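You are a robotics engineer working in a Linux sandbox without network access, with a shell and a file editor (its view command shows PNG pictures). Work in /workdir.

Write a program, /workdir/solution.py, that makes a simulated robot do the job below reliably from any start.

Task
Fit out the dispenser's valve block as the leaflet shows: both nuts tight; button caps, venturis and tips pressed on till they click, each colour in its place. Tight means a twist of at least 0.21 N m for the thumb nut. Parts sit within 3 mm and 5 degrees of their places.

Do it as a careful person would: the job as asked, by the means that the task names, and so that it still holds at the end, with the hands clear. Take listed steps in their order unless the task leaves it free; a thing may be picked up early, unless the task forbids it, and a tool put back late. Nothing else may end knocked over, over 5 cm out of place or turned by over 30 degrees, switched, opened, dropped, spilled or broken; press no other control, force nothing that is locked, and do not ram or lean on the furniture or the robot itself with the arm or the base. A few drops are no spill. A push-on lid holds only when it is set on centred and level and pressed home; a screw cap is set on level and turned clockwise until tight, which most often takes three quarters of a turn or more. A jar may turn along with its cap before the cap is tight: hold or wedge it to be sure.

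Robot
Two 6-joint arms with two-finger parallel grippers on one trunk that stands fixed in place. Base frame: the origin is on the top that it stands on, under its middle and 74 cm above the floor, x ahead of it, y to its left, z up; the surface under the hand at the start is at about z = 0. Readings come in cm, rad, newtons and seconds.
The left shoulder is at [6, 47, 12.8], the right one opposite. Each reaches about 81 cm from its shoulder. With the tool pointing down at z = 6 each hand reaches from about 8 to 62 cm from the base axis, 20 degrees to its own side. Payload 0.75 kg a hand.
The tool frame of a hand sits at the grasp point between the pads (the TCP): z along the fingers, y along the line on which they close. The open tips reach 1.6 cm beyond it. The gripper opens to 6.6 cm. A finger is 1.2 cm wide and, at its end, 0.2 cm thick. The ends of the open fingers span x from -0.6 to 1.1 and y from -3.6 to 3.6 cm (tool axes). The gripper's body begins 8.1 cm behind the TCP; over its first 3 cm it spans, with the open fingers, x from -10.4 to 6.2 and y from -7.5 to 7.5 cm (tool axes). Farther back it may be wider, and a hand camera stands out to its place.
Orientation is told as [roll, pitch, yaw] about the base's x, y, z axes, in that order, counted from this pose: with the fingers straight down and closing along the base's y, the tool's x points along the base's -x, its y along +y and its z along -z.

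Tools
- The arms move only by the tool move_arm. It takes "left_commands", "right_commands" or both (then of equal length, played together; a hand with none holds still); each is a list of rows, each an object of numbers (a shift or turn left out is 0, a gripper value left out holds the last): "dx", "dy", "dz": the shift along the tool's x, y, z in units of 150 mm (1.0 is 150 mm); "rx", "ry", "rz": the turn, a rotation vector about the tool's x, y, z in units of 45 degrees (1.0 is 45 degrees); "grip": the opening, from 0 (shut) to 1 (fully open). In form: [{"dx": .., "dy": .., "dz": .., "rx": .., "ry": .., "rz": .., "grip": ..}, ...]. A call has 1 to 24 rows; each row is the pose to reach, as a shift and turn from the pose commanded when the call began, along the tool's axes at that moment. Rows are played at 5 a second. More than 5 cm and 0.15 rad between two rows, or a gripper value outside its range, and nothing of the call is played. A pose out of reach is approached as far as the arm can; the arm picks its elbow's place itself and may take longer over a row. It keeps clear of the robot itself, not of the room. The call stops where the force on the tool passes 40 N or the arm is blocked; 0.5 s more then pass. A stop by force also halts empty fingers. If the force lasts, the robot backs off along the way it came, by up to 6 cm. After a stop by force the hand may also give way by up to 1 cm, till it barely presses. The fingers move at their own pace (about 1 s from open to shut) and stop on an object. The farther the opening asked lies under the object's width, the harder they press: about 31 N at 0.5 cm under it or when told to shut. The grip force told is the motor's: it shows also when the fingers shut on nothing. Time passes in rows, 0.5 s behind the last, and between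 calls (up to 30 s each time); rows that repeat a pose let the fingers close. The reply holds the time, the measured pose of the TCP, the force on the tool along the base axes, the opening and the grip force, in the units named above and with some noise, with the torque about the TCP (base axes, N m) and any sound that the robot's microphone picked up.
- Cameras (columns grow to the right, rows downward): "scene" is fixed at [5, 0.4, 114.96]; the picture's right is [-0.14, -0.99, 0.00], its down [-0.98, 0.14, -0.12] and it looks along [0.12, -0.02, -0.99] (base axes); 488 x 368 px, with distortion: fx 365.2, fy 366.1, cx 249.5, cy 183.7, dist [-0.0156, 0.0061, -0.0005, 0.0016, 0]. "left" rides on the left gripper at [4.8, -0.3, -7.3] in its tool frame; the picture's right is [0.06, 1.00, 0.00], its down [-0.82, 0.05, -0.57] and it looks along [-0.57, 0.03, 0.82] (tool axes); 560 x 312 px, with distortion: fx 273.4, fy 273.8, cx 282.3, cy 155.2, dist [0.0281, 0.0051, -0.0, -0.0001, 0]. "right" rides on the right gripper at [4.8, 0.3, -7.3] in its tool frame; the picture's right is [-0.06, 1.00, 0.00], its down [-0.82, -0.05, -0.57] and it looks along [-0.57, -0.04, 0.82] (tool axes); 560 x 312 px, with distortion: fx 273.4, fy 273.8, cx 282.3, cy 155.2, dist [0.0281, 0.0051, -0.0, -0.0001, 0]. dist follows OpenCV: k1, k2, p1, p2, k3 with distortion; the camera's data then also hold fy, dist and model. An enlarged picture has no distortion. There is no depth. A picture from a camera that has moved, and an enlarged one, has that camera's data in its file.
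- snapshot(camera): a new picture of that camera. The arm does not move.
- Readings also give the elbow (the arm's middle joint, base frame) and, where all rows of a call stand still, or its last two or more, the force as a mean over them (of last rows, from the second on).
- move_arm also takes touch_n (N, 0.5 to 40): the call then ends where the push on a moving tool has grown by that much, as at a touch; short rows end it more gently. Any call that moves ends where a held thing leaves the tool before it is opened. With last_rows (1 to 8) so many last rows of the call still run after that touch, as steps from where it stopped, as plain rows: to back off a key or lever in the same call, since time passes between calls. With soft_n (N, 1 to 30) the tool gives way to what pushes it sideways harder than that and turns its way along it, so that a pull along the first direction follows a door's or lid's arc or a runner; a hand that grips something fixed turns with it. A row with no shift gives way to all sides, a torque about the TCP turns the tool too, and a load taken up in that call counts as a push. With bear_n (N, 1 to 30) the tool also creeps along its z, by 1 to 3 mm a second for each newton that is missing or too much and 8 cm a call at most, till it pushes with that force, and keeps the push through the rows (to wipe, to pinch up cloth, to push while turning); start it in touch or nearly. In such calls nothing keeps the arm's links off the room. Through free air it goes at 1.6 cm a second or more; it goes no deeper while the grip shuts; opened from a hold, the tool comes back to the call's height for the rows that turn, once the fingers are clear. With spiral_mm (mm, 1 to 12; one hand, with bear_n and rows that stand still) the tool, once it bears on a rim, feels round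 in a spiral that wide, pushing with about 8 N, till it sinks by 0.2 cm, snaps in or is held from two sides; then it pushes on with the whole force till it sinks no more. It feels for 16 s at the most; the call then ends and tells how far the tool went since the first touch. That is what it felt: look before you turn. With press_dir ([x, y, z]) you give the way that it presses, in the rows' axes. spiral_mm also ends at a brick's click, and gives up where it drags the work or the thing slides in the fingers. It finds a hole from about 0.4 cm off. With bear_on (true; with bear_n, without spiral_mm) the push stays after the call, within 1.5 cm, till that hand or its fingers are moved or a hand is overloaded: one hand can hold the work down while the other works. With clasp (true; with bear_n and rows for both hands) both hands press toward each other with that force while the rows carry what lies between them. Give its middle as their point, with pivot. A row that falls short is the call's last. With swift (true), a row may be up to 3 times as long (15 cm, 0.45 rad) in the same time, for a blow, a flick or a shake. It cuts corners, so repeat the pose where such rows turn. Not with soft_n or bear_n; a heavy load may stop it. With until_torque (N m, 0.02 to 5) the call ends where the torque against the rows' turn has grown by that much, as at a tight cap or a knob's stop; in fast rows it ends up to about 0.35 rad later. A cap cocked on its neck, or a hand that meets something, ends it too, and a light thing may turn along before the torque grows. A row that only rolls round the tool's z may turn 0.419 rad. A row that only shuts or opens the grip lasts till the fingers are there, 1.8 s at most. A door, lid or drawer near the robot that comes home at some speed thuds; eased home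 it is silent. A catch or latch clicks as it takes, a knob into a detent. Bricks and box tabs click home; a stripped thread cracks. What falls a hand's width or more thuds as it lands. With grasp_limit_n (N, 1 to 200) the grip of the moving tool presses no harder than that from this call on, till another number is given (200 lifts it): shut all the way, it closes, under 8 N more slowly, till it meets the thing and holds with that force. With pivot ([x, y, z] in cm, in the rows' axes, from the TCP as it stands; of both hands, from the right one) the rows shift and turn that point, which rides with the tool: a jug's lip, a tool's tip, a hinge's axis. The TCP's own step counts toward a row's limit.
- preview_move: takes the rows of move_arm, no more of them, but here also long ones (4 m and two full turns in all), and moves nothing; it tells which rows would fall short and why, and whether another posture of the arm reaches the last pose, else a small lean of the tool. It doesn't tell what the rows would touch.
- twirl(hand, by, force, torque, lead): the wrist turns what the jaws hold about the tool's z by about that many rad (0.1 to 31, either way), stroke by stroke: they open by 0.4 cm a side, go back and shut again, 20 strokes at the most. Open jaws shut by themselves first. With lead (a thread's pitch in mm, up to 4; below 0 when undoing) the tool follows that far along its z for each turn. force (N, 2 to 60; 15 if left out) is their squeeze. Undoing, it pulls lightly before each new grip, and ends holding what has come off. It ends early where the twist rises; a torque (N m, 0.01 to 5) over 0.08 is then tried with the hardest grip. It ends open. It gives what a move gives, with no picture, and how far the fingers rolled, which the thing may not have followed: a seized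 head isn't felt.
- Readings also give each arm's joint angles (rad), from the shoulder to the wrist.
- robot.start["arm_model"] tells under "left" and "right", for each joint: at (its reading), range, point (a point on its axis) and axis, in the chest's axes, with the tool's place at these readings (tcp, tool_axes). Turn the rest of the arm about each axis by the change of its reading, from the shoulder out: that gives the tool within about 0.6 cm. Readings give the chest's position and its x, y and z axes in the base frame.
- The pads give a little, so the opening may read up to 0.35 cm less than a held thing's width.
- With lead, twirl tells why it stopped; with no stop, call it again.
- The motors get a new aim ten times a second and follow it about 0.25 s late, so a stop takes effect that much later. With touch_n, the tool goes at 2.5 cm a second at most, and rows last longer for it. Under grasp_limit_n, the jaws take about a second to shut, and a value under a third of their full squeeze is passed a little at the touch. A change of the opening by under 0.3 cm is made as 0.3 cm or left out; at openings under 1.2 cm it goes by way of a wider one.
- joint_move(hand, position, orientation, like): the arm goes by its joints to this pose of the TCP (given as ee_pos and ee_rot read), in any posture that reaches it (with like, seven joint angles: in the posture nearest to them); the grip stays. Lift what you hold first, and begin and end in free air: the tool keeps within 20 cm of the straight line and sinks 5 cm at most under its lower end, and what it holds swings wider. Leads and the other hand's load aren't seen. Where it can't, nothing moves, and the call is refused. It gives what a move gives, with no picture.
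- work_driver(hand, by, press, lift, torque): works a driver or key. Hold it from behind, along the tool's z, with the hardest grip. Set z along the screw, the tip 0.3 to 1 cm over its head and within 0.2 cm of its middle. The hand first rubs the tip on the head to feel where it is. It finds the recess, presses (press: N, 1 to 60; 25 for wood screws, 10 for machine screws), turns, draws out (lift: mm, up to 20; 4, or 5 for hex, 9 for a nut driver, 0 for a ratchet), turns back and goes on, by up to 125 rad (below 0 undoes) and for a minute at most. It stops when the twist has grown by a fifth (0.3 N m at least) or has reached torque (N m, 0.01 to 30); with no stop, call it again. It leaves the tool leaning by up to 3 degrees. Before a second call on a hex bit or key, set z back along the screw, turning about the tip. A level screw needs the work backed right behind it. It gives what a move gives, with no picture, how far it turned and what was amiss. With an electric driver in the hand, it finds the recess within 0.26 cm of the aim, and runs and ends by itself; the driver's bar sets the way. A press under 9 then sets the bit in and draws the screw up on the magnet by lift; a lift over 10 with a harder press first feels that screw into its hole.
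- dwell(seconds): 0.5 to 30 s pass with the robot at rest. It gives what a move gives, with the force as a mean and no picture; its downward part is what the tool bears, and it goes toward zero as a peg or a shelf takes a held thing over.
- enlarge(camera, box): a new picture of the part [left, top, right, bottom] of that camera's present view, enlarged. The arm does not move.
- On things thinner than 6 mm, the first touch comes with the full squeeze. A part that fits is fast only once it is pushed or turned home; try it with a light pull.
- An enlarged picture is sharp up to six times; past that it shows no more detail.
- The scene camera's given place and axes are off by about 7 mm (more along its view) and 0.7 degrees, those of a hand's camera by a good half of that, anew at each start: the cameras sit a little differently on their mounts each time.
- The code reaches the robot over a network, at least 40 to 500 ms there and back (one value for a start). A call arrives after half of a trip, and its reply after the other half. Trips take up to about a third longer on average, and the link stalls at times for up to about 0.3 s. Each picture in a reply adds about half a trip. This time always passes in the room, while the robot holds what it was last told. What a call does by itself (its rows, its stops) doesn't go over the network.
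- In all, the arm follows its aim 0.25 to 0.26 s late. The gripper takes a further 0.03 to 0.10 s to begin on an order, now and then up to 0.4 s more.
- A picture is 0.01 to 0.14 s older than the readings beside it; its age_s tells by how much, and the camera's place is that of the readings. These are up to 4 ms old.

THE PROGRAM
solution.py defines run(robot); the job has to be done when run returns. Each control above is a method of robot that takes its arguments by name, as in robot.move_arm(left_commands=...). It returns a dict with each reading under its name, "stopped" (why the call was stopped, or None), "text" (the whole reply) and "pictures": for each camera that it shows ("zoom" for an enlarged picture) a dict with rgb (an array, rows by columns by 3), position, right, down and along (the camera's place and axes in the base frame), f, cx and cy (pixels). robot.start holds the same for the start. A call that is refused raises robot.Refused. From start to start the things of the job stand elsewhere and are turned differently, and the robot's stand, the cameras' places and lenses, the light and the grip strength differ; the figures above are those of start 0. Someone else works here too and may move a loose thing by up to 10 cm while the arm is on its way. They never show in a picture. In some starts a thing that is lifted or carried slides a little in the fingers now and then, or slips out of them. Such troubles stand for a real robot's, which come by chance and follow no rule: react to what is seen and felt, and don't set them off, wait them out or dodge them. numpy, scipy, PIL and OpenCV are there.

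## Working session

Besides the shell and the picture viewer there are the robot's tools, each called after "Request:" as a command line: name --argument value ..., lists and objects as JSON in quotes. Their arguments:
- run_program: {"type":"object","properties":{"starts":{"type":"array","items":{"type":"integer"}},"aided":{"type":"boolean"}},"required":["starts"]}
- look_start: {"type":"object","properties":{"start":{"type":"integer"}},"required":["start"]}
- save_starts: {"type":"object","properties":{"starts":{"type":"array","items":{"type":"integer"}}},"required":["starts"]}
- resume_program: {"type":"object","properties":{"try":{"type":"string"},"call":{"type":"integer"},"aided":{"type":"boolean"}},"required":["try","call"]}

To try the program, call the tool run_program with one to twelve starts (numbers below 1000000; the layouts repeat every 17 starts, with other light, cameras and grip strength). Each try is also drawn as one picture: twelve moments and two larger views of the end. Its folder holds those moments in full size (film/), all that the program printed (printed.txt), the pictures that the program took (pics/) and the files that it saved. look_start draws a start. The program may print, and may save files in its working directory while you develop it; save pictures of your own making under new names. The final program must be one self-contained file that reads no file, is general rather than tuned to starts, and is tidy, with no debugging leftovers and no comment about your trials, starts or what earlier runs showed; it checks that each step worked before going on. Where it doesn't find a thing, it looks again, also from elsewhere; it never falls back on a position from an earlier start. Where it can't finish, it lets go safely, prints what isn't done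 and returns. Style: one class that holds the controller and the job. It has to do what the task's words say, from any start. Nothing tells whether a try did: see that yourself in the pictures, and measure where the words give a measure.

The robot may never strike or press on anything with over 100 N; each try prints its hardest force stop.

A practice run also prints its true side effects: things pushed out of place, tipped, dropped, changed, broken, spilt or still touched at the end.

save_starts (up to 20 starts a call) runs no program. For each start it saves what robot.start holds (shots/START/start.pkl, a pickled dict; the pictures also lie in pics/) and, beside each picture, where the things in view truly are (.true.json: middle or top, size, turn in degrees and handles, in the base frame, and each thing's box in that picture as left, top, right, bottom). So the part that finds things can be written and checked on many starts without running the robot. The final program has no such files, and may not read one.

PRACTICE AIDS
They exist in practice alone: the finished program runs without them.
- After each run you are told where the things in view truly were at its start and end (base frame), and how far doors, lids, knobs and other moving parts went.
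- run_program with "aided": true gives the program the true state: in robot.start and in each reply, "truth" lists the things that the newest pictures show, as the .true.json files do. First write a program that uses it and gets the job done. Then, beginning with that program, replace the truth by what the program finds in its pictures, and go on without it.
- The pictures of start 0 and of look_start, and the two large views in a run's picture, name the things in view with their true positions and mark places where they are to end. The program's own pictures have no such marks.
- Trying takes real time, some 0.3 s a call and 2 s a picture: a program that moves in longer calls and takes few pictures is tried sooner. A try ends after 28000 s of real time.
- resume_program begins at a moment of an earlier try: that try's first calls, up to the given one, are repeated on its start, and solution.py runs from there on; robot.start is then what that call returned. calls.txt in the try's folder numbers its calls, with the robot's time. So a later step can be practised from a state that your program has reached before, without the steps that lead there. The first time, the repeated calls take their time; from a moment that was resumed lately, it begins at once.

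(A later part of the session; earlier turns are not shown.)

```bash
cd /workdir && cat dev/parts/40_find.py dev/parts/45_close.py
```

```text
    # ---------------------------------------------------------------- finding the parts

    def balance(self, shot):
        """Take the block's top as grey, for this camera's colours."""
        spots = [(x, y, 0) for x in (-8, -5.3, -1.6, 4.4) for y in (-13, -6.6, 0, 6.6, 13)]
        column, row = cell_of(project(shot, apply(self.block, spots)))
        samples = shot.tone[row, column]
        self.greys[shot.hand] += list(samples[shot.free[row, column] & (samples.max(1) < 245)])

    @staticmethod
    def covered(shot, solids):
        """The pixels that these obstacles take up."""
        groups = []
        for body in solids:
            points = np.maximum(surface(body), (-np.inf, -np.inf, 0))
            groups.append(project(shot, points[apply(inverse(shot.camera), points)[:, 2] > 1]))
        return fill(np.zeros(PICTURE[::-1], np.uint8), groups) > 0

    def sort_pixels(self, shot):
        """Mark the pixels that look onto the table or a board, and those of each colour."""
        grey = np.median([sample / sample.mean() for sample in self.greys[shot.hand]], 0)
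        hue, saturation, value = cv2.split(cv2.cvtColor(np.float32(shot.tone / grey), cv2.COLOR_RGB2HSV))
        boards = [crate(frame, BOARD_BODY) for frame in self.boards]
        wood = self.covered(shot, [solid(lifted(body.frame, body.half[2]), body.half * (1, 1, 0))
                                   for body in boards])
        shot.open = shot.free & ~self.covered(shot, self.scenery() + bodies(self.those('loose', 'plate')))
        table = shot.open & ~self.covered(shot, boards)
        ratio = np.ones_like(shot.tone)
        for region in (table, shot.open & wood):
            if region.sum() > 50:
                usual = np.median(shot.tone[region], 0) + 1
                like = np.float32(region & (np.abs(np.log((shot.tone + 1) / usual)).max(2) < 0.35))
                window = (int(6 * shot.f / shot.camera[2, 3]),) * 2
                ground = ((cv2.blur(shot.tone * like[..., None], window) + 0.05 * usual)
                          / (cv2.blur(like, window)[..., None] + 0.05))
                ratio[region] = (shot.tone / ground)[region]
        warmth = np.clip(ratio[..., 0] / (ratio[..., 2] + 1e-3), 1, 1.3)
        shot.plain = table | shot.open & wood
        shot.masks, scale = {}, shot.f / shot.camera[2, 3]
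        near_wood = cv2.dilate(np.uint8(self.covered(shot, boards)), disc(0.35 * scale)) > 0
        for colour, (centre, spread, least, most) in HUES.items():
            off = np.abs((hue - centre + 180) % 360 - 180)
            core = (off < spread) & (saturation > least) & (saturation <= most) & (value * saturation > 12)
            rim = (off < spread + 5) & (saturation > (0.4 if colour == 'blue' else 0.6 * least))
            rim &= ~(near_wood & (np.abs(hue - 32) < 14)) & (value * saturation > 10)
            core = cv2.morphologyEx(np.uint8(core), cv2.MORPH_OPEN, disc(0.12 * scale))
            shot.masks[colour] = (core | cv2.dilate(core, disc(0.5 * scale)) & rim) > 0
        shot.masks['rings'] = (np.abs((hue + 180) % 360 - 183) < 16) & (saturation > 0.2)
        shot.masks['pale'] = (ratio.max(2) > 1.2) & (saturation < 0.24) & (ratio.min(2) > 0.9)
        shot.masks['black'] = (np.where(wood, ratio[..., 0], ratio[..., 2] / warmth ** 1.5) < 0.5) & (
            value * saturation < 0.3 * value + 5)

    def evidence(self, shot, colour):
        """1 where a part of this colour shows, -1 where none does, 0 where none could."""
        if not hasattr(shot, 'masks'):
            self.sort_pixels(shot)
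            shot.evidence = {}
        if colour not in shot.evidence:
            scale = shot.f / shot.camera[2, 3]
            mask = np.uint8(shot.masks[colour] & (shot.open if colour in HUES else shot.plain))
            mask = cv2.morphologyEx(mask, cv2.MORPH_OPEN, disc(0.08 * scale))
            if colour == 'black':
                mask |= cv2.dilate(mask, disc(1.1 * scale)) & shot.masks['rings'] & shot.plain
            mask = cv2.morphologyEx(mask, cv2.MORPH_CLOSE, disc(0.2 * scale))
            for contour in cv2.findContours(mask, cv2.RETR_LIST, cv2.CHAIN_APPROX_SIMPLE)[0]:
                if cv2.contourArea(contour) < 9 * scale ** 2:
                    cv2.fillPoly(mask, [contour], 1)
            shot.evidence[colour] = np.float32(np.where(mask, 1, -1.0 * shot.plain))
        return shot.evidence[colour]

    def match(self, shot, part, frame, reach):
        """Slide a part's silhouette over the evidence by up to `reach` pixels.  Gives its pose, how
        well the picture agrees with it (up to 1), and the share of it that could show."""
        groups = hulls(shot, FACES[part.kind], frame)
        size = np.ptp(groups.reshape(-1, 2), axis=0)
        if size.max() > 600:
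            return frame, 0.0, 0.0
        border = 0.12 * size.min() + 2
        low = np.floor(groups.min((0, 1)) - border - 1).astype(int)
        width, height = (size + 2 * border + 4).astype(int)
        inside = fill(np.zeros((height, width), np.uint8), groups - low)
        around = cv2.dilate(inside, disc(border)) - inside
        move = np.float32([[1, 0, reach - low[0]], [0, 1, reach - low[1]]])
        patch = cv2.warpAffine(self.evidence(shot, part.colour), move, (width + 2 * reach, height + 2 * reach))
        gain = cv2.matchTemplate(patch, np.float32(inside) - 0.3 * np.float32(around), cv2.TM_CCORR)
        column, row = cv2.minMaxLoc(gain)[3]
        patch = patch[row:row + height, column:column + width]
        hit, miss = ((patch == sign)[inside > 0].sum() for sign in (1, -1))
        spill, shown = (patch == 1)[around > 0].sum(), (hit + miss) / (inside.sum() + 1)
        centre = middle(part.kind, frame)
        pixel = project(shot, [centre])[0] + (column - reach, row - reach)
        frame = pose(on_level(shot, pixel, centre[2]) - centre) @ frame
        return frame, hit / (hit + miss + spill + 1) * self.marked(shot, part.kind, frame), shown

    @staticmethod
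    def marked(shot, kind, frame):
        """1 if a venturi's red rings or a nut's brass bush show where they should, down to 0.5."""
        if kind not in MARKS:
            return 1.0
        points = np.vstack([circle(*ring) for ring in MARKS[kind]])
        points = points[~hidden(FORMS[kind], points, apply(inverse(frame), [shot.camera[:3, 3]])[0])]
        column, row = cell_of(project(shot, apply(frame, points)))
        red, _, blue = shot.tone[row, column][shot.free[row, column]].T
        return 0.5 + min(np.mean(red > 1.3 * blue + 8), 0.5) if len(red) > 3 else 0.75

    def levels(self, place, doubt=0.7):
        """The heights of what may lie under a place."""
        gap = gaps(np.r_[place[:2], -0.5], [crate(frame, np.multiply(BOARD_BODY, (1, 1, 0)) + [[0, 0, -9], [0, 0, 9]])
                                            for frame in self.boards])
        return [0.0] * bool(gap > -doubt) + [BOARD_BODY[1][2]] * bool(gap < doubt)

    def explain(self, shot, part, pixel, reach):
        """The resting poses in which a part might explain a blob, each with its merit."""
        found = []
        for level in (0.0, BOARD_BODY[1][2]):
            place = on_level(shot, pixel, level + 1) - (0, 0, 1)
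            if level in self.levels(place, 1.2):
                for tilt, likelihood in zip((0, np.pi / 2, np.pi), STANCES[part.kind]):
                    for heading in np.arange(24 if tilt == np.pi / 2 else likelihood > 0) * np.pi / 12:
                        frame = resting(part.kind, place, tilt, heading)
                        frame, agreement, shown = self.match(shot, part, frame, reach)
                        found.append((agreement * likelihood * shown ** 0.3, frame))
        return found

    def spot(self, shot, near=None, within=5.0):
        """The loose parts that a picture shows, if asked only those near a place."""
        found = []
        for colour in ('pale', 'black', *HUES):
            _, _, stats, centres = cv2.connectedComponentsWithStats(np.uint8(self.evidence(shot, colour) > 0))
            for (*_, width, height, area), pixel in zip(stats[1:], centres[1:]):
                place = on_level(shot, pixel, 1.0)
                ray = place - shot.camera[:3, 3]
                scale = shot.f / (ray @ shot.camera[:3, 2])
                if (not 1.0 < area / scale ** 2 < 45 or norm(ray[:2]) > -1.6 * ray[2] or not self.on_bench(place)
                        or near is not None and norm((place - near)[:2]) > within):
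                    continue
                reach = int(max(0.6 * scale, (max(width, height) - 4 * scale) / 2))
                parts = [new_part(kind, colour) for kind in COLOURS if colour in COLOURS[kind]]
                for part in parts:
                    part.merit, part.frame = max(self.explain(shot, part, pixel, reach),
                                                 key=lambda item: item[0], default=(0, None))
                found.append(max(parts, key=lambda part: part.merit))
        return [part for part in found if part.merit > 0.55]

    def on_bench(self, place):
        x, y, _ = apply(inverse(self.block), [place])[0]
        return place[0] > -4 and x < BENCH[0] and abs(y) < BENCH[1]

    def gather(self, shots):
        """The loose parts that these pictures agree on, the surest first."""
        found = [part for shot in shots for part in self.spot(shot)]
        for part in found:
            votes = np.array([self.match(shot, part, part.frame, 3)[1:] for shot in shots
                              if norm((shot.camera - part.frame)[:2, 3]) < 1.6 * shot.camera[2, 3]] + [(0, 0)])
            part.merit = (votes[:, 0] @ votes[:, 1] ** 2 + 0.1 * part.merit) / (votes[:, 1] @ votes[:, 1] + 0.2)
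            part.merit *= STANCES[part.kind][1 - round(part.frame[2, 2])]
        kept = []
        for part in sorted(found, key=lambda part: -part.merit):
            if part.merit > 0.45 and gaps(centre_of(part), bodies(kept)) > 0.6 * RADIUS[part.kind]:
                kept.append(part)
        return kept

    def find_large(self, shots, form, guess, level):
        """The pose of a board, the plate or the leaflet, looked for round a guess."""
        shots = [shot for shot in shots if self.shows(shot, apply(guess, np.outer((-12, 0, 12), (0, 1, 0)))).any()]
        guesses = self.search(shots, form, guess, level, 12, np.arange(-0.4, 0.41, 0.04))[:4] if shots else []
        fits = [self.fit(shots, form, frame, (2, 2, 0.05, 0.003, 0.003, 0.1), scales=(5, 3.5, 2.5, 2))
                for frame in guesses]
        best = max(fits, key=lambda found: found.score, default=None)
        return best.frame if best and best.score > 0.7 and best.count > 80 else None

    def find_fixtures(self, shots):
        """Look in these pictures for whichever of the boards, the leaflet and the plate is not known."""
        def beside(*place):
            return self.block @ pose(np.subtract(place, (0, 0, BLOCK_HEIGHT)))

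        for side in SIDE.values():
            guess = beside(5.6, 32.4 * side, 0)
            if all(norm(frame[:3, 3] - guess[:3, 3]) > 20 for frame in self.boards):
                frame = self.find_large(shots, BOARD, guess, BOARD_BODY[1][2])
                self.boards += [] if frame is None else [frame]
        if self.leaflet is None:
            self.leaflet = self.find_large(shots, LEAFLET, beside(23, 0, 0), 0)
        for level in (REST_HEIGHT, 0):
            if not self.those('loose', 'plate') + self.those('seated', 'plate'):
                frame = self.find_large(shots, PLATE, beside(13.5, 0, level), level + LENGTH['plate'])
                self.parts += [] if frame is None else [new_part('plate', 'slate', frame, 1.0)]
                self.rests = frame if self.rests is None and level else self.rests

    def table_cells(self, hand):
        """Points all over this arm's half of the bench."""
        cells = np.array([(x, y * SIDE[hand], 1.0) for x in np.arange(0, 67, 3) for y in np.arange(0, 62, 3)])
        easel = crate(self.block, ((24, -20, -5), (60, 20, 0)))
        return cells[(gaps(cells, self.scenery() + [easel]) > 0.5) & [self.on_bench(cell) for cell in cells]]

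    def survey(self, distance=32, slant=0.1, place=(0, 0), radius=np.inf):
        """Look over the bench, or the part of it round a place, for all that stands and lies there."""
        shots = []
        for hand in sorted(SIDE, key=lambda hand: -abs(self.tool(hand)[1, 3] - PARK[hand][1, 3])):
            cells = self.table_cells(hand)
            shots += self.sweep(hand, cells[norm(cells[:, :2] - place[:2]) < radius], distance, slant)
        self.find_fixtures(shots)
        self.revise(shots)

    # ---------------------------------------------------------------- looking closely

    def occluders(self, without=None):
        """The shapes that may hide something, each with its pose."""
        parts = [part for part in self.those('seated') + self.those('loose') if part is not without]
        return ([(BLOCK, self.block)] + [(BOARD, frame) for frame in self.boards]
                + [(FORMS[part.kind], part.frame) for part in parts])

    def close_ups(self, hand, part, frame):
        """A whole picture and, of a small part, an enlarged one."""
        shots = [self.shoot(hand)]
        return shots if part.kind == 'plate' else shots + [self.zoom(hand, middle(part.kind, frame), 1.7)]

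    def settle(self, shots, part, frame):
        """Refine the pose of a part that rests on something."""
        return self.fit(shots, FORMS[part.kind], frame, (0.5, 0.5, 0.06, 0.01, 0.01, 0.2),
                        pose(middle(part.kind, frame)), (8, 6, 4, 3, 2, 1.5), self.occluders(part))

    @staticmethod
    def wrong_way_round(shot, frame):
        """Whether the end of a cap that faces the camera belies its pose: only one end has a bore."""
        eye = apply(inverse(frame), [shot.camera[:3, 3]])[0]
        end = LENGTH['cap'] * (eye[2] > 0)
        if abs(eye[2] - end) < 0.35 * norm(eye - (0, 0, end)):
            return False
        tones = [np.median(shot.tone[tuple(cell_of(project(shot, apply(frame, circle(r, end))))[::-1])].max(1))
                 for r in (0.22, 0.7)]
        return (tones[0] < 0.8 * tones[1]) == (end > 0)

    def identify(self, shots, part):
        """Refine the pose of a loose part, whichever way round it is; False if it doesn't show there."""
        turns = [0.0, 0.13, -0.13] if lies(part.frame) else [0.0, 0.26, -0.26] if part.kind == 'nut' else [0.0]
        if lies(part.frame) or part.kind == 'plate':
            turns += [turn + np.pi for turn in turns]
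        about = pose(centre_of(part))
        fits = [self.settle(shots, part, about @ spin(2, turn) @ inverse(about) @ part.frame) for turn in turns]
        found = max(fits, key=lambda found: found.score * self.marked(shots[0], part.kind, found.frame))
        sunk = gaps(apply(found.frame, skin(part.kind)), [crate(frame, BOARD_BODY) for frame in self.boards])
        if found.score < 0.55 or found.count < 25 or sunk.min() < -0.5:
            return False
        part.frame = found.frame
        if part.kind == 'cap' and self.wrong_way_round(shots[-1], part.frame):
            turned = part.frame @ pose((0, 0, LENGTH['cap']), (np.pi, 0, 0))
            part.frame = self.settle(shots, part, turned).frame
        return True

    def revise(self, shots):
        """Bring what is known of the small loose parts into line with new pictures."""
        for part in self.those('loose'):
            votes = [self.match(shot, part, part.frame, int(0.8 * shot.f / shot.camera[2, 3]))
                     for shot in shots if part.kind != 'plate' and self.shows(shot, [centre_of(part)])[0]]
            frame, part.agreement, _ = max((vote for vote in votes if vote[2] > 0.7), key=lambda vote: vote[1],
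                                           default=(part.frame, np.inf, 0))
            if part.agreement < 0.35:
                part.state = 'gone'
            elif norm((frame - part.frame)[:3, 3]) > 0.3:
                part.frame, part.examined = frame, False
        for new in self.gather(shots):
            rivals = [part for part in self.those('loose')
                      if gaps(centre_of(new), bodies([part])) < 0.6 * RADIUS[new.kind]]
            if (any(self.shows(shot, [centre_of(new)])[0] for shot in shots)
                    and all(getattr(part, 'agreement', np.inf) < new.merit - 0.05 for part in rivals)):
                for part in rivals:
                    part.state, new.doubts = 'gone', part.doubts
                self.parts.append(new)

    def viewpoint(self, part):
        """The hand and the vantage for a close look at a part; a lying cap is seen from one end."""
        point, axis = centre_of(part), part.frame[:3, 2]
        if part.kind == 'plate':
            views = [(0.1, None, part.frame[:3, 0])]
        elif part.kind == 'cap' and lies(part.frame):
            views = [(0.8, np.arctan2(way[1], way[0])) for way in (axis, -axis)]
        else:
            views = [(0.25,)]
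        options = []
        for hand, farther in itertools.product(sorted(SIDE, key=lambda hand: norm(point - SHOULDER[hand])), (0, 4, 9)):
            if all(cost > 1 for cost, _, _ in options):
                found = [self.vantage(hand, point, (27 if part.kind == 'plate' else 14) + farther, *view)
                         for view in views]
                options += [(view.cost + 0.1 * farther, hand, view.tool) for view in found if view]
        return min(options, key=lambda option: option[0], default=(0, None, None))[1:]

    def examine(self, part):
        """Look at a loose part and its neighbours from near by.  What doesn't show is doubted, and
        where the part has gone from its place the bench round it is searched."""
        point, (hand, tool) = centre_of(part), self.viewpoint(part)
        part.doubts += 1
        if hand:
            self.make_way(hand)
            self.travel(hand, tool, True, OPEN)
            shots = self.close_ups(hand, part, part.frame)
            self.revise(shots[:1])
            for near in self.those('loose'):
                away = norm((centre_of(near) - point)[:2])
                if near.kind == part.kind and away < 1.5:
                    near.examined = self.identify(shots, near)
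                    near.doubts = 0 if near.examined else part.doubts
                elif near.kind != 'plate' and away < 9 and self.shows(shots[0], [centre_of(near)])[0]:
                    if not near.examined and not self.identify(shots[:1], near) and near.merit < 0.7:
                        near.state = 'gone'
            if part.doubts:
                self.failed[hand].append(tool)
        for near in self.those('loose'):
            near.state = 'gone' if near.doubts > 1 + (near.merit > 0.7) else 'loose'
        if part.state == 'gone' and self.lacking(part.kind, part.colour):
            self.survey(place=point, radius=13)

    def lacking(self, kind, colour):
        """Whether fewer such parts are known for sure than the job needs."""
        known = [part for part in self.parts if part.state != 'gone' and part.merit > 0.6
                 and (part.kind, part.colour) == (kind, colour)]
        return len(known) < COLOURS[kind].count(colour)

    def look_in_hand(self, hand):
        """See how the held part sits between the fingers; the pictures, or None if it doesn't show.
        A picture tells little of a small part's distance, so that is kept unless the part has slid."""
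        part = self.held[hand]
        shots = self.close_ups(hand, part, self.tool(hand) @ part.in_hand)
        tool, best = shots[0].tool, None
        pads = tool @ pose((PAD_X, 0, HOLDS[part.kind][1]))
        spread = (0.3, 0.1, 0.3, 0.02, 0.15, 0.3 if part.kind == 'nut' else 0.02)
        for turn in (0, 0.25, -0.25, 0.5, -0.5):
            frame = pads @ spin(1, turn) @ inverse(pads) @ tool @ part.in_hand
            found = self.fit(shots, FORMS[part.kind], frame, spread, pads, (12, 8, 6, 4, 3, 2, 1.5))
            best = found if best is None or found.score > best.score + 0.03 else best
            if best.score > 0.78:
                break
        if best.score < 0.45:
            return None
        before, now = middle(part.kind, tool @ part.in_hand), middle(part.kind, best.frame)
        ray = (now - shots[0].camera[:3, 3]) / norm(now - shots[0].camera[:3, 3])
        depth = (now - before) @ ray
        slid = abs(depth) > 0.4 or abs((now - before) @ np.cross(ray, tool[:3, 1])) > 0.2
        part.in_hand = inverse(tool) @ pose(-depth * ray * (not slid and part.kind != 'plate')) @ best.frame
        return shots

    def block_here(self, shot):
        """The block's pose as this picture shows it."""
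        part = self.held[shot.hand]
        others = self.occluders()[1:] + ([(FORMS[part.kind], shot.tool @ part.in_hand)] if part else [])
        found = self.fit([shot], BLOCK, self.block, (0.2, 0.2, 0.1, 0.004, 0.004, 0.004), pose(shot.tool[:3, 3]),
                         (6, 4, 3, 2, 1.5, 1), others)
        return found.frame if found.score > 0.45 else self.block
```

```bash
cd /workdir && cat dev/parts/50_plan.py dev/parts/60_hands.py dev/parts/70_job.py dev/parts/90_tail.py
```

```text
    # ---------------------------------------------------------------- planning

    def seat(self, kind, index):
        """The pose of a part when it is in its place."""
        if kind == 'plate':
            return self.block @ pose((STUDS[0][0], 0, STUD[1][1]))
        if kind == 'nut':
            return self.block @ pose((*STUDS[index], STUD[1][1] + PLATE_BODY[1][2]))
        if kind == 'cap':
            return self.block @ pose((0, COLUMNS[index], STEM[3][1]))
        x, _, _, top = SOCKETS[kind]
        return self.block @ pose((x, COLUMNS[index], top - ENTRY[kind]))

    def ease(self, hand, part, frames, holds, spans, solids, slack):
        """For each pose of a part and each grip: the cost and the best tool pose, of all turns about
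        the part's axis.  The fingers stand `slack` wider than the part."""
        turns = np.radians(np.arange(0, 1 if part.kind == 'plate' else 360, 15))
        tools = np.array(frames)[:, None, None] @ spin(2, turns) @ holds[:, None]
        lean, skew = np.arccos(np.clip(-tools[..., 2, 2], -1, 1)), np.abs(tools[..., 2, 1])
        cost = np.where((lean < 0.93) & (skew < 0.4), lean ** 2 + 4 * skew ** 2, np.inf)
        able = np.isfinite(cost)
        cost[able] += sum(self.strain(hand, lifted(tools[able], rise), spans[0] + slack) for rise in (0, 1.5))
        cost += (np.abs(holds[:, 2, 1]) > 0.5)[:, None] + 0.3 * np.abs(np.sin(4 * turns)) * (part.kind == 'nut')
        for span in np.unique(spans):
            able = np.isfinite(cost) & (spans == span)[:, None]
            width = min(span + slack, OPEN)
            cost[able] += np.where(self.room(tools[able], width, solids, most=0.2) > 0.06, 0, np.inf)
            able &= np.isfinite(cost)
            cost[able] += 8 * (0.7 - self.room(lifted(tools[able], 0.6), width, solids, most=0.7)) ** 2
        turning = np.abs(backward(hand, tools[np.isfinite(cost)]) - self.joints(hand))
        cost[np.isfinite(cost)] += 0.05 * turning.max(1, initial=0)
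        best = cost.argmin(2)[..., None]
        return np.take_along_axis(cost, best, 2)[..., 0], np.take_along_axis(tools, best[..., None, None], 2)[:, :, 0]

    def free_places(self, solids, towards):
        """A few places on the table with much room round them, on the way to a point."""
        cells = np.array([(x, y, 0.6) for x in np.arange(12, 54, 2) for y in np.arange(-36, 37, 2)])
        merit = gaps(cells, solids, 7.0) - 0.04 * norm(cells - towards)
        places = []
        while len(places) < 5 and merit.max() > 1.5:
            places.append(cells[merit.argmax()] * (1, 1, 0))
            merit[norm(cells - places[-1]) < 10] = 0
        return places

    def ways_to_take(self, hand, part, holds, spans, solids):
        """For each grip: the cost of taking the part so, the tool pose, and the fingers' opening."""
        (wide, wide_tools), (narrow, narrow_tools) = (
            self.ease(hand, part, [part.frame], holds, spans, solids, slack) for slack in SLACKS)
        tight = narrow[0] + 0.5 < wide[0]
        return (np.where(tight, narrow[0] + 0.5, wide[0]), np.where(tight[:, None, None], narrow_tools[0], wide_tools[0]),
                np.minimum(spans + np.where(tight, *SLACKS[::-1]), OPEN))

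    def stops(self, part, solids, towards):
        """Poses in which a part may be put down on its way."""
        if part.kind == 'plate':
            return [self.rests] if self.rests is not None else [part.frame]
        ways = [(0, 0)] + [(np.pi / 2, k * np.pi / 4) for k in range(8) if part.frame[2, 2] < 0.7]
        return [resting(part.kind, place, *way) for place in self.free_places(solids, towards) for way in ways]

    def plan(self, part, seating=True):
        """The next move of a part: to a seat, or to a place on the table from which that is easier."""
        holds, spans = grips(part.kind)
        solids, places = self.obstacles(part), self.open_places(part.kind, part.colour)
        if part.state == 'held':
            holds, spans = np.concatenate([[inverse(part.in_hand)], holds]), np.r_[part.span, spans]
            start = {hand: (np.where(np.arange(len(holds)) == 0, 0, np.inf), holds, spans)
                     for hand in SIDE if self.held[hand] is part}
        else:
            start = {hand: self.ways_to_take(hand, part, holds, spans, solids) for hand in SIDE}
        slope = np.arccos(-holds[:, 2, 2].clip(-1, 1))
        fitting = np.where(slope < (0.08 if part.kind == 'nut' else 0.72), 0.5 * slope ** 2, np.inf)
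        seats = [self.seat(part.kind, place) for place in places]
        ends = {hand: self.ease(hand, part, seats, holds, spans, solids, SLACKS[1]) for hand in SIDE}
        end = {hand: (ends[hand][0] + fitting).min(0) for hand in SIDE}

        def cheapest(hand, costs, frames, tools, places):
            costs = costs + start[hand][0]
            row, k = np.unravel_index(costs.argmin(), costs.shape)
            return SimpleNamespace(hand=hand, cost=costs[row, k], span=spans[k], take=start[hand][1][k],
                                   opening=start[hand][2][k], goal=frames[row], put=tools[row, k],
                                   place=places[row] if places else None)

        moves = [cheapest(hand, ends[hand][0] + fitting, seats, ends[hand][1], places) for hand in start if seating]
        ideal = min(end[hand].min() for hand in SIDE)
        if all(move.cost >= ideal + DETOUR + 0.7 for move in moves) and not (
                part.kind == 'plate' and part.state == 'loose'):
            frames = self.stops(part, solids, np.mean(seats, 0)[:3, 3])
            stops = {hand: self.ease(hand, part, frames, holds, spans, solids, SLACKS[0]) for hand in SIDE}
            onward = np.full(len(frames), 30.0)
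            for _ in range(3):
                after = {hand: np.minimum(end[hand], DETOUR + (stops[hand][0] + onward[:, None]).min(0))
                         for hand in SIDE}
                onward = np.minimum.reduce([onward] + [(stops[hand][0] + after[hand]).min(1) for hand in SIDE])
            moves += [cheapest(hand, DETOUR + stops[hand][0] + onward[:, None], frames, stops[hand][1], None)
                      for hand in start]
        return min((move for move in moves if np.isfinite(move.cost)), key=lambda move: move.cost, default=None)

    def open_places(self, kind, colour=None):
        return [place for place, wanted in enumerate(COLOURS[kind])
                if (kind, place) not in self.done and colour in (None, wanted)]

    def within_reach(self, part, solids):
        """Whether either hand could take a part that lay among these obstacles."""
        return any(np.isfinite(self.ease(hand, part, [part.frame], *grips(part.kind), solids, SLACKS[1])[0]).any()
                   for hand in SIDE)

    # ---------------------------------------------------------------- handling

    def holding(self, hand):
        """Whether the fingers still stand as far apart as the held part is wide."""
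        return self.held[hand] is not None and abs(self.width(hand) - self.held[hand].span + 0.12) < 0.4

    def take(self, part, move):
        """Pick a part up, unless it has gone from where it was seen."""
        hand, tool, part.examined = move.hand, move.take, False
        self.make_way(hand)
        if not self.travel(hand, lifted(tool, 2.5), True, move.opening):
            return
        seen = self.settle(self.close_ups(hand, part, part.frame), part, part.frame)
        if seen.count > 20 and (seen.score < 0.45 or norm(middle(part.kind, seen.frame) - centre_of(part)) > 0.6):
            self.failed[hand].append(move.take)
            return
        if seen.score > 0.65:
            tool, part.frame = seen.frame @ inverse(part.frame) @ tool, seen.frame
        if self.glide(hand, tool):
            self.nudge(hand, tool, [(0, 0, 1)], 0.1)
            if self.miss(hand, tool, [(0, 0, 1)]) < 0.25:
                self.grip(hand, 0)
                part.state, part.span, self.held[hand] = 'held', move.span, part
                part.in_hand = inverse(self.tool(hand)) @ part.frame
        if not self.holding(hand):
            part.state, self.held[hand] = 'loose', None
            self.failed[hand].append(move.take)
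            self.grip(hand, move.opening)
        self.glide(hand, lifted(tool, 2.5), 0.6, False)

    def let_go(self, hand, opening, state):
        """Take the push off the held part, open the fingers and lift them clear."""
        part, self.held[hand] = self.held[hand], None
        self.follow(hand, [self.joints(hand)], False)
        part.state, part.frame = state, self.tool(hand) @ part.in_hand
        self.grip(hand, opening)
        self.glide(hand, lifted(self.tool(hand), 4.0 if part.kind == 'venturi' else 3.0), 0.5)

    @staticmethod
    def aligned(part, tool, goal):
        """The tool pose next to this one that puts the held part on its goal."""
        if part.kind == 'plate':
            return goal @ inverse(part.in_hand)
        now = tool @ part.in_hand
        turn = Rotation.align_vectors([goal[:3, 2]], [now[:3, 2]])[0].as_rotvec()
        return pose(goal[:3, 3], turn) @ pose(-now[:3, 3]) @ tool

    def still_fits(self, part, move):
        """Whether the part lies in the fingers near enough to how the move was planned."""
        change = twist(inverse(move.put) @ self.aligned(part, move.put, move.goal))
        return norm(change[:3]) < 0.6 and norm(change[3:]) < (0.05 if part.kind == 'nut' else 0.1)

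    def put_down(self, part, move):
        """Set the held part on the table, and look whether it stays so."""
        hand = move.hand
        if not self.travel(hand, lifted(move.put, 1.0), True):
            return
        if self.look_in_hand(hand) and not self.still_fits(part, move):
            return
        tool = self.aligned(part, move.put, move.goal)
        if self.glide(hand, lifted(tool, -0.1), 0.1) and self.holding(hand):
            self.let_go(hand, part.span + SLACKS[0], 'loose')
            rested = tool @ part.in_hand if part.kind == 'nut' else move.goal
            part.frame = pose((centre_of(part) - middle(part.kind, rested)) * (1, 1, 0)) @ rested
            seen = self.settle(self.close_ups(hand, part, part.frame), part, part.frame)
            part.examined, part.setbacks = seen.score > 0.65, 0
            part.frame = seen.frame if part.examined else part.frame

    def line_up(self, part, move, shift):
        """Bring the held part just over its seat; gives the tool pose that would seat it."""
        hand, above, tool = move.hand, ENTRY[part.kind] + 0.3, None
        for _ in range(3):
            shots = self.holding(hand) and self.look_in_hand(hand)
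            if not shots or not self.still_fits(part, move):
                return None
            goal = pose(shift) @ self.block_here(shots[0]) @ inverse(self.block) @ move.goal
            tool = self.aligned(part, move.put, goal)
            points = apply(part.in_hand, [(0, y, 0) for _, y in STUDS] if part.kind == 'plate' else [(0, 0, 0)])
            if self.miss(hand, lifted(tool, above), points) < 0.085:
                break
            self.glide(hand, lifted(tool, above))
            self.nudge(hand, lifted(tool, above), points, 0.07)
        return tool

    def height(self, hand, tool):
        """How far the held part is above where this tool pose would have it."""
        return ((self.tool(hand) - tool) @ self.held[hand].in_hand)[2, 3]

    def beyond(self, hand, tool, force):
        """How far past a tool pose the soft joints have to aim to press the held part down with a force."""
        point = (tool @ self.held[hand].in_hand)[:3, 3]
        return 1.4 * GIVE * torques(hand, backward(hand, tool), point, (0, 0, -force))

    def push(self, hand, tool, force):
        return self.play(hand, [self.at_rest(hand, backward(hand, tool)) + self.beyond(hand, tool, force)] * 3)

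    def stir(self, hand, tool):
        """Move the held part round in a small spiral under a light push, so that it slips off a rim."""
        angles = np.arange(20) * np.pi / 4
        spiral = np.linspace(0.15, 0.4, 20)[:, None] * np.c_[np.cos(angles), np.sin(angles), 0 * angles]
        path = backward(hand, pose(np.vstack([spiral, (0, 0, 0)])) @ tool)
        return self.follow(hand, path + self.beyond(hand, tool, 3))

    def enter(self, part, hand, tool):
        """Lower the held part into its seat and press it home; False if it doesn't go."""
        rest = THREAD if part.kind == 'nut' else 0.0
        snaps, tool, entry = self.snaps, lifted(tool, rest), ENTRY[part.kind] - rest
        if not self.glide(hand, lifted(tool, max(entry - 0.9, -0.15)), 0.15):
            return False
        for _ in range(2):
            if self.height(hand, tool) > entry - 0.42 and not self.stir(hand, lifted(tool, entry - 0.3)):
                return False
        if self.height(hand, tool) > entry - 0.3 or entry > 1.2 and not self.glide(hand, tool, 0.15):
            return False
        if part.kind not in SNAPPING:
            return self.push(hand, tool, 4) and self.height(hand, tool) < 0.35
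        for force in (6, 10, 14, 18, 22, 26):
            if self.snaps > snaps or not self.push(hand, tool, force):
                break
        return self.snaps > snaps

    def insert(self, part, move):
        """Fit the held part in its place; if it won't go in, it is lifted off again."""
        hand, above = move.hand, ENTRY[part.kind] + 0.6
        if not self.travel(hand, lifted(move.put, above), True):
            return
        shift = 0.1 * circle(1, 0, 3)[part.setbacks % 3] * (part.setbacks > 1)
        tool = self.line_up(part, move, shift)
        if tool is not None and self.enter(part, hand, tool) and (self.holding(hand) or part.kind in SNAPPING):
            if part.kind == 'nut':
                self.screw_down(hand, move.goal)
            else:
                self.let_go(hand, part.span + SLACKS[part.kind != 'plate'], 'seated')
            self.confirm(part, move)
        else:
            part.setbacks += 1
            if tool is not None:
                self.glide(hand, lifted(tool, above), 0.3)

    def on_seat(self, hand, part, seat):
        """The pose in which a part shows on or over its seat."""
        shots = self.close_ups(hand, part, seat)
        seat = self.block_here(shots[0]) @ inverse(self.block) @ seat
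        spread = (0.1, 0.1, 0.5, 0.03, 0.03, 0.3 if part.kind == 'nut' else 0.01)
        fits = [self.fit(shots, FORMS[part.kind], lifted(seat, rise) @ spin(2, turn), spread,
                         others=self.occluders(part))
                for rise in (0, 0.6) for turn in ((0, 0.26, -0.26) if part.kind == 'nut' else (0,))]
        found = max(fits, key=lambda found: found.score)
        found.rise = apply(inverse(seat) @ found.frame, skin(part.kind) * (1, 1, 0))[:, 2].max()
        return found

    def confirm(self, part, move):
        """Look whether a part that was let go sits in its place."""
        found = self.on_seat(move.hand, part, move.goal)
        if part.state == 'seated' and (found.score > 0.45 and found.rise < 0.45 or part.kind in SNAPPING):
            part.frame = move.goal
            self.done.add((part.kind, move.place))
        else:
            part.state, part.frame, part.examined = 'loose', found.frame, found.score > 0.6

    def screw_down(self, hand, seat):
        """Turn the nut that sits on its stud till it is tight, and lift the open hand off it."""
        part, tight = self.held[hand], False
        for _ in range(3):
            stopped = self.call('twirl', hand=hand, by=25.2, force=15, torque=TIGHT, lead=PITCH)['stopped']
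            tight = 'torque asked for' in (stopped or '')
            if stopped:
                break
        self.lose_aim(hand)
        self.let_go(hand, part.span + SLACKS[0], 'seated' if tight else 'loose')

    # ---------------------------------------------------------------- the job

    def carry(self, part, move):
        """Bring the part that was just taken to its goal, planning anew when it slides or won't go in."""
        hand = move.hand
        for _ in range(8):
            if not self.holding(hand) or move is None:
                break
            (self.put_down if move.place is None else self.insert)(part, move)
            if self.holding(hand):
                move = self.plan(part, move.place is not None and part.setbacks < 4)
        if self.holding(hand):
            self.set_aside(hand)
        elif self.held[hand]:
            part.state, self.held[hand] = 'gone', None
            self.survey(place=self.tool(hand)[:3, 3], radius=15)

    def set_aside(self, hand):
        """Lower whatever the hand holds onto a free place, just as it lies in the fingers."""
        part, tool = self.held[hand], self.tool(hand)
        for place in self.free_places(self.obstacles(), tool[:3, 3]):
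            points = apply(tool, np.vstack([self.carried(hand), hand_points(self.width(hand))[0]]))
            down = pose(np.r_[(place - tool[:3, 3])[:2], -points[:, 2].min()]) @ tool
            if np.isfinite(self.strain(hand, down)) and self.travel(hand, lifted(down, 2)):
                self.glide(hand, down, 0.15)
                break
        self.let_go(hand, part.span + SLACKS[0], 'loose')

    def move_on(self, part, seating=True):
        """Look at a part closely or, if that is done, move it once; False if there is no way to."""
        if not part.examined:
            self.examine(part)
            return True
        move = self.plan(part, seating)
        if move:
            self.take(part, move)
            self.carry(part, move)
        return move is not None

    def shift_away(self, part):
        """Move a part that is in the way, or will be hard to get at, to a free place."""
        place = centre_of(part)
        for _ in range(6):
            if part.state != 'loose' or norm(centre_of(part) - place) > 3 or not self.move_on(part, False):
                break
        return part.state != 'loose' or norm(centre_of(part) - place) > 3

    def make_room(self, part):
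        """Move away a loose neighbour that keeps the fingers from a part."""
        others = [other for other in self.those('loose') if other is not part and other.kind != 'plate'
                  and gaps(centre_of(other), bodies([part]), 9.0) < 8 and self.open_places(other.kind, other.colour)]
        return any(self.shift_away(other) for other in sorted(
            others, key=lambda other: norm(centre_of(other) - centre_of(part))))

    def clear_ahead(self, kind):
        """Move away the parts of later steps that the parts of this step would shut in."""
        fitted = bodies(new_part(kind, None, self.seat(kind, place)) for place in self.open_places(kind))
        for part in self.those('loose'):
            if (part.kind != kind and part.state == 'loose' and self.open_places(part.kind, part.colour)
                    and gaps(centre_of(part), fitted, 15.0) < 14):
                fixed = self.scenery() + [crate(frame, BOARD_BODY) for frame in self.boards]
                if self.within_reach(part, fixed) and not self.within_reach(part, fixed + fitted):
                    self.shift_away(part)

    def fit_out(self, kind):
        """Do one step of the leaflet; False if it couldn't be finished."""
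        searches, stuck = [(32, 0.1), (24, 0.4), (19, 0.15)], []
        self.clear_ahead(kind)
        for _ in range(16 * len(COLOURS[kind]) + 12):
            if not self.open_places(kind):
                return True
            parts = [part for part in self.those('loose', kind) if self.open_places(kind, part.colour)
                     and not any(part is other for other in stuck)]
            if parts:
                part = max(parts, key=lambda part: part.merit + part.examined)
                stuck += [] if self.move_on(part) else [part]
            elif any(self.make_room(part) for part in stuck if part.state == 'loose'):
                stuck = []
            elif searches:
                self.survey(*searches.pop(0))
                stuck = []
            else:
                break
        return not self.open_places(kind)

    def work(self):
        """Find the block, learn the arms, find the parts, and fit them in the leaflet's order."""
        try:
            if self.locate_block() and self.learn('right') and self.learn('left'):
                self.survey()
                all(self.fit_out(kind) for kind in COLOURS)
        except self.robot.Refused as refusal:
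            print('The robot refused a move:', refusal)
        for hand in SIDE:
            with contextlib.suppress(self.robot.Refused):
                if self.held[hand]:
                    self.set_aside(hand)
                self.make_way(OTHER[hand])
        left = [f'{len(self.open_places(kind))} x {kind}' for kind in COLOURS if self.open_places(kind)]
        print('Not fitted: ' + ', '.join(left) if left else 'The valve block is fitted out.')

def run(robot):
    Fitter(robot).work()
```

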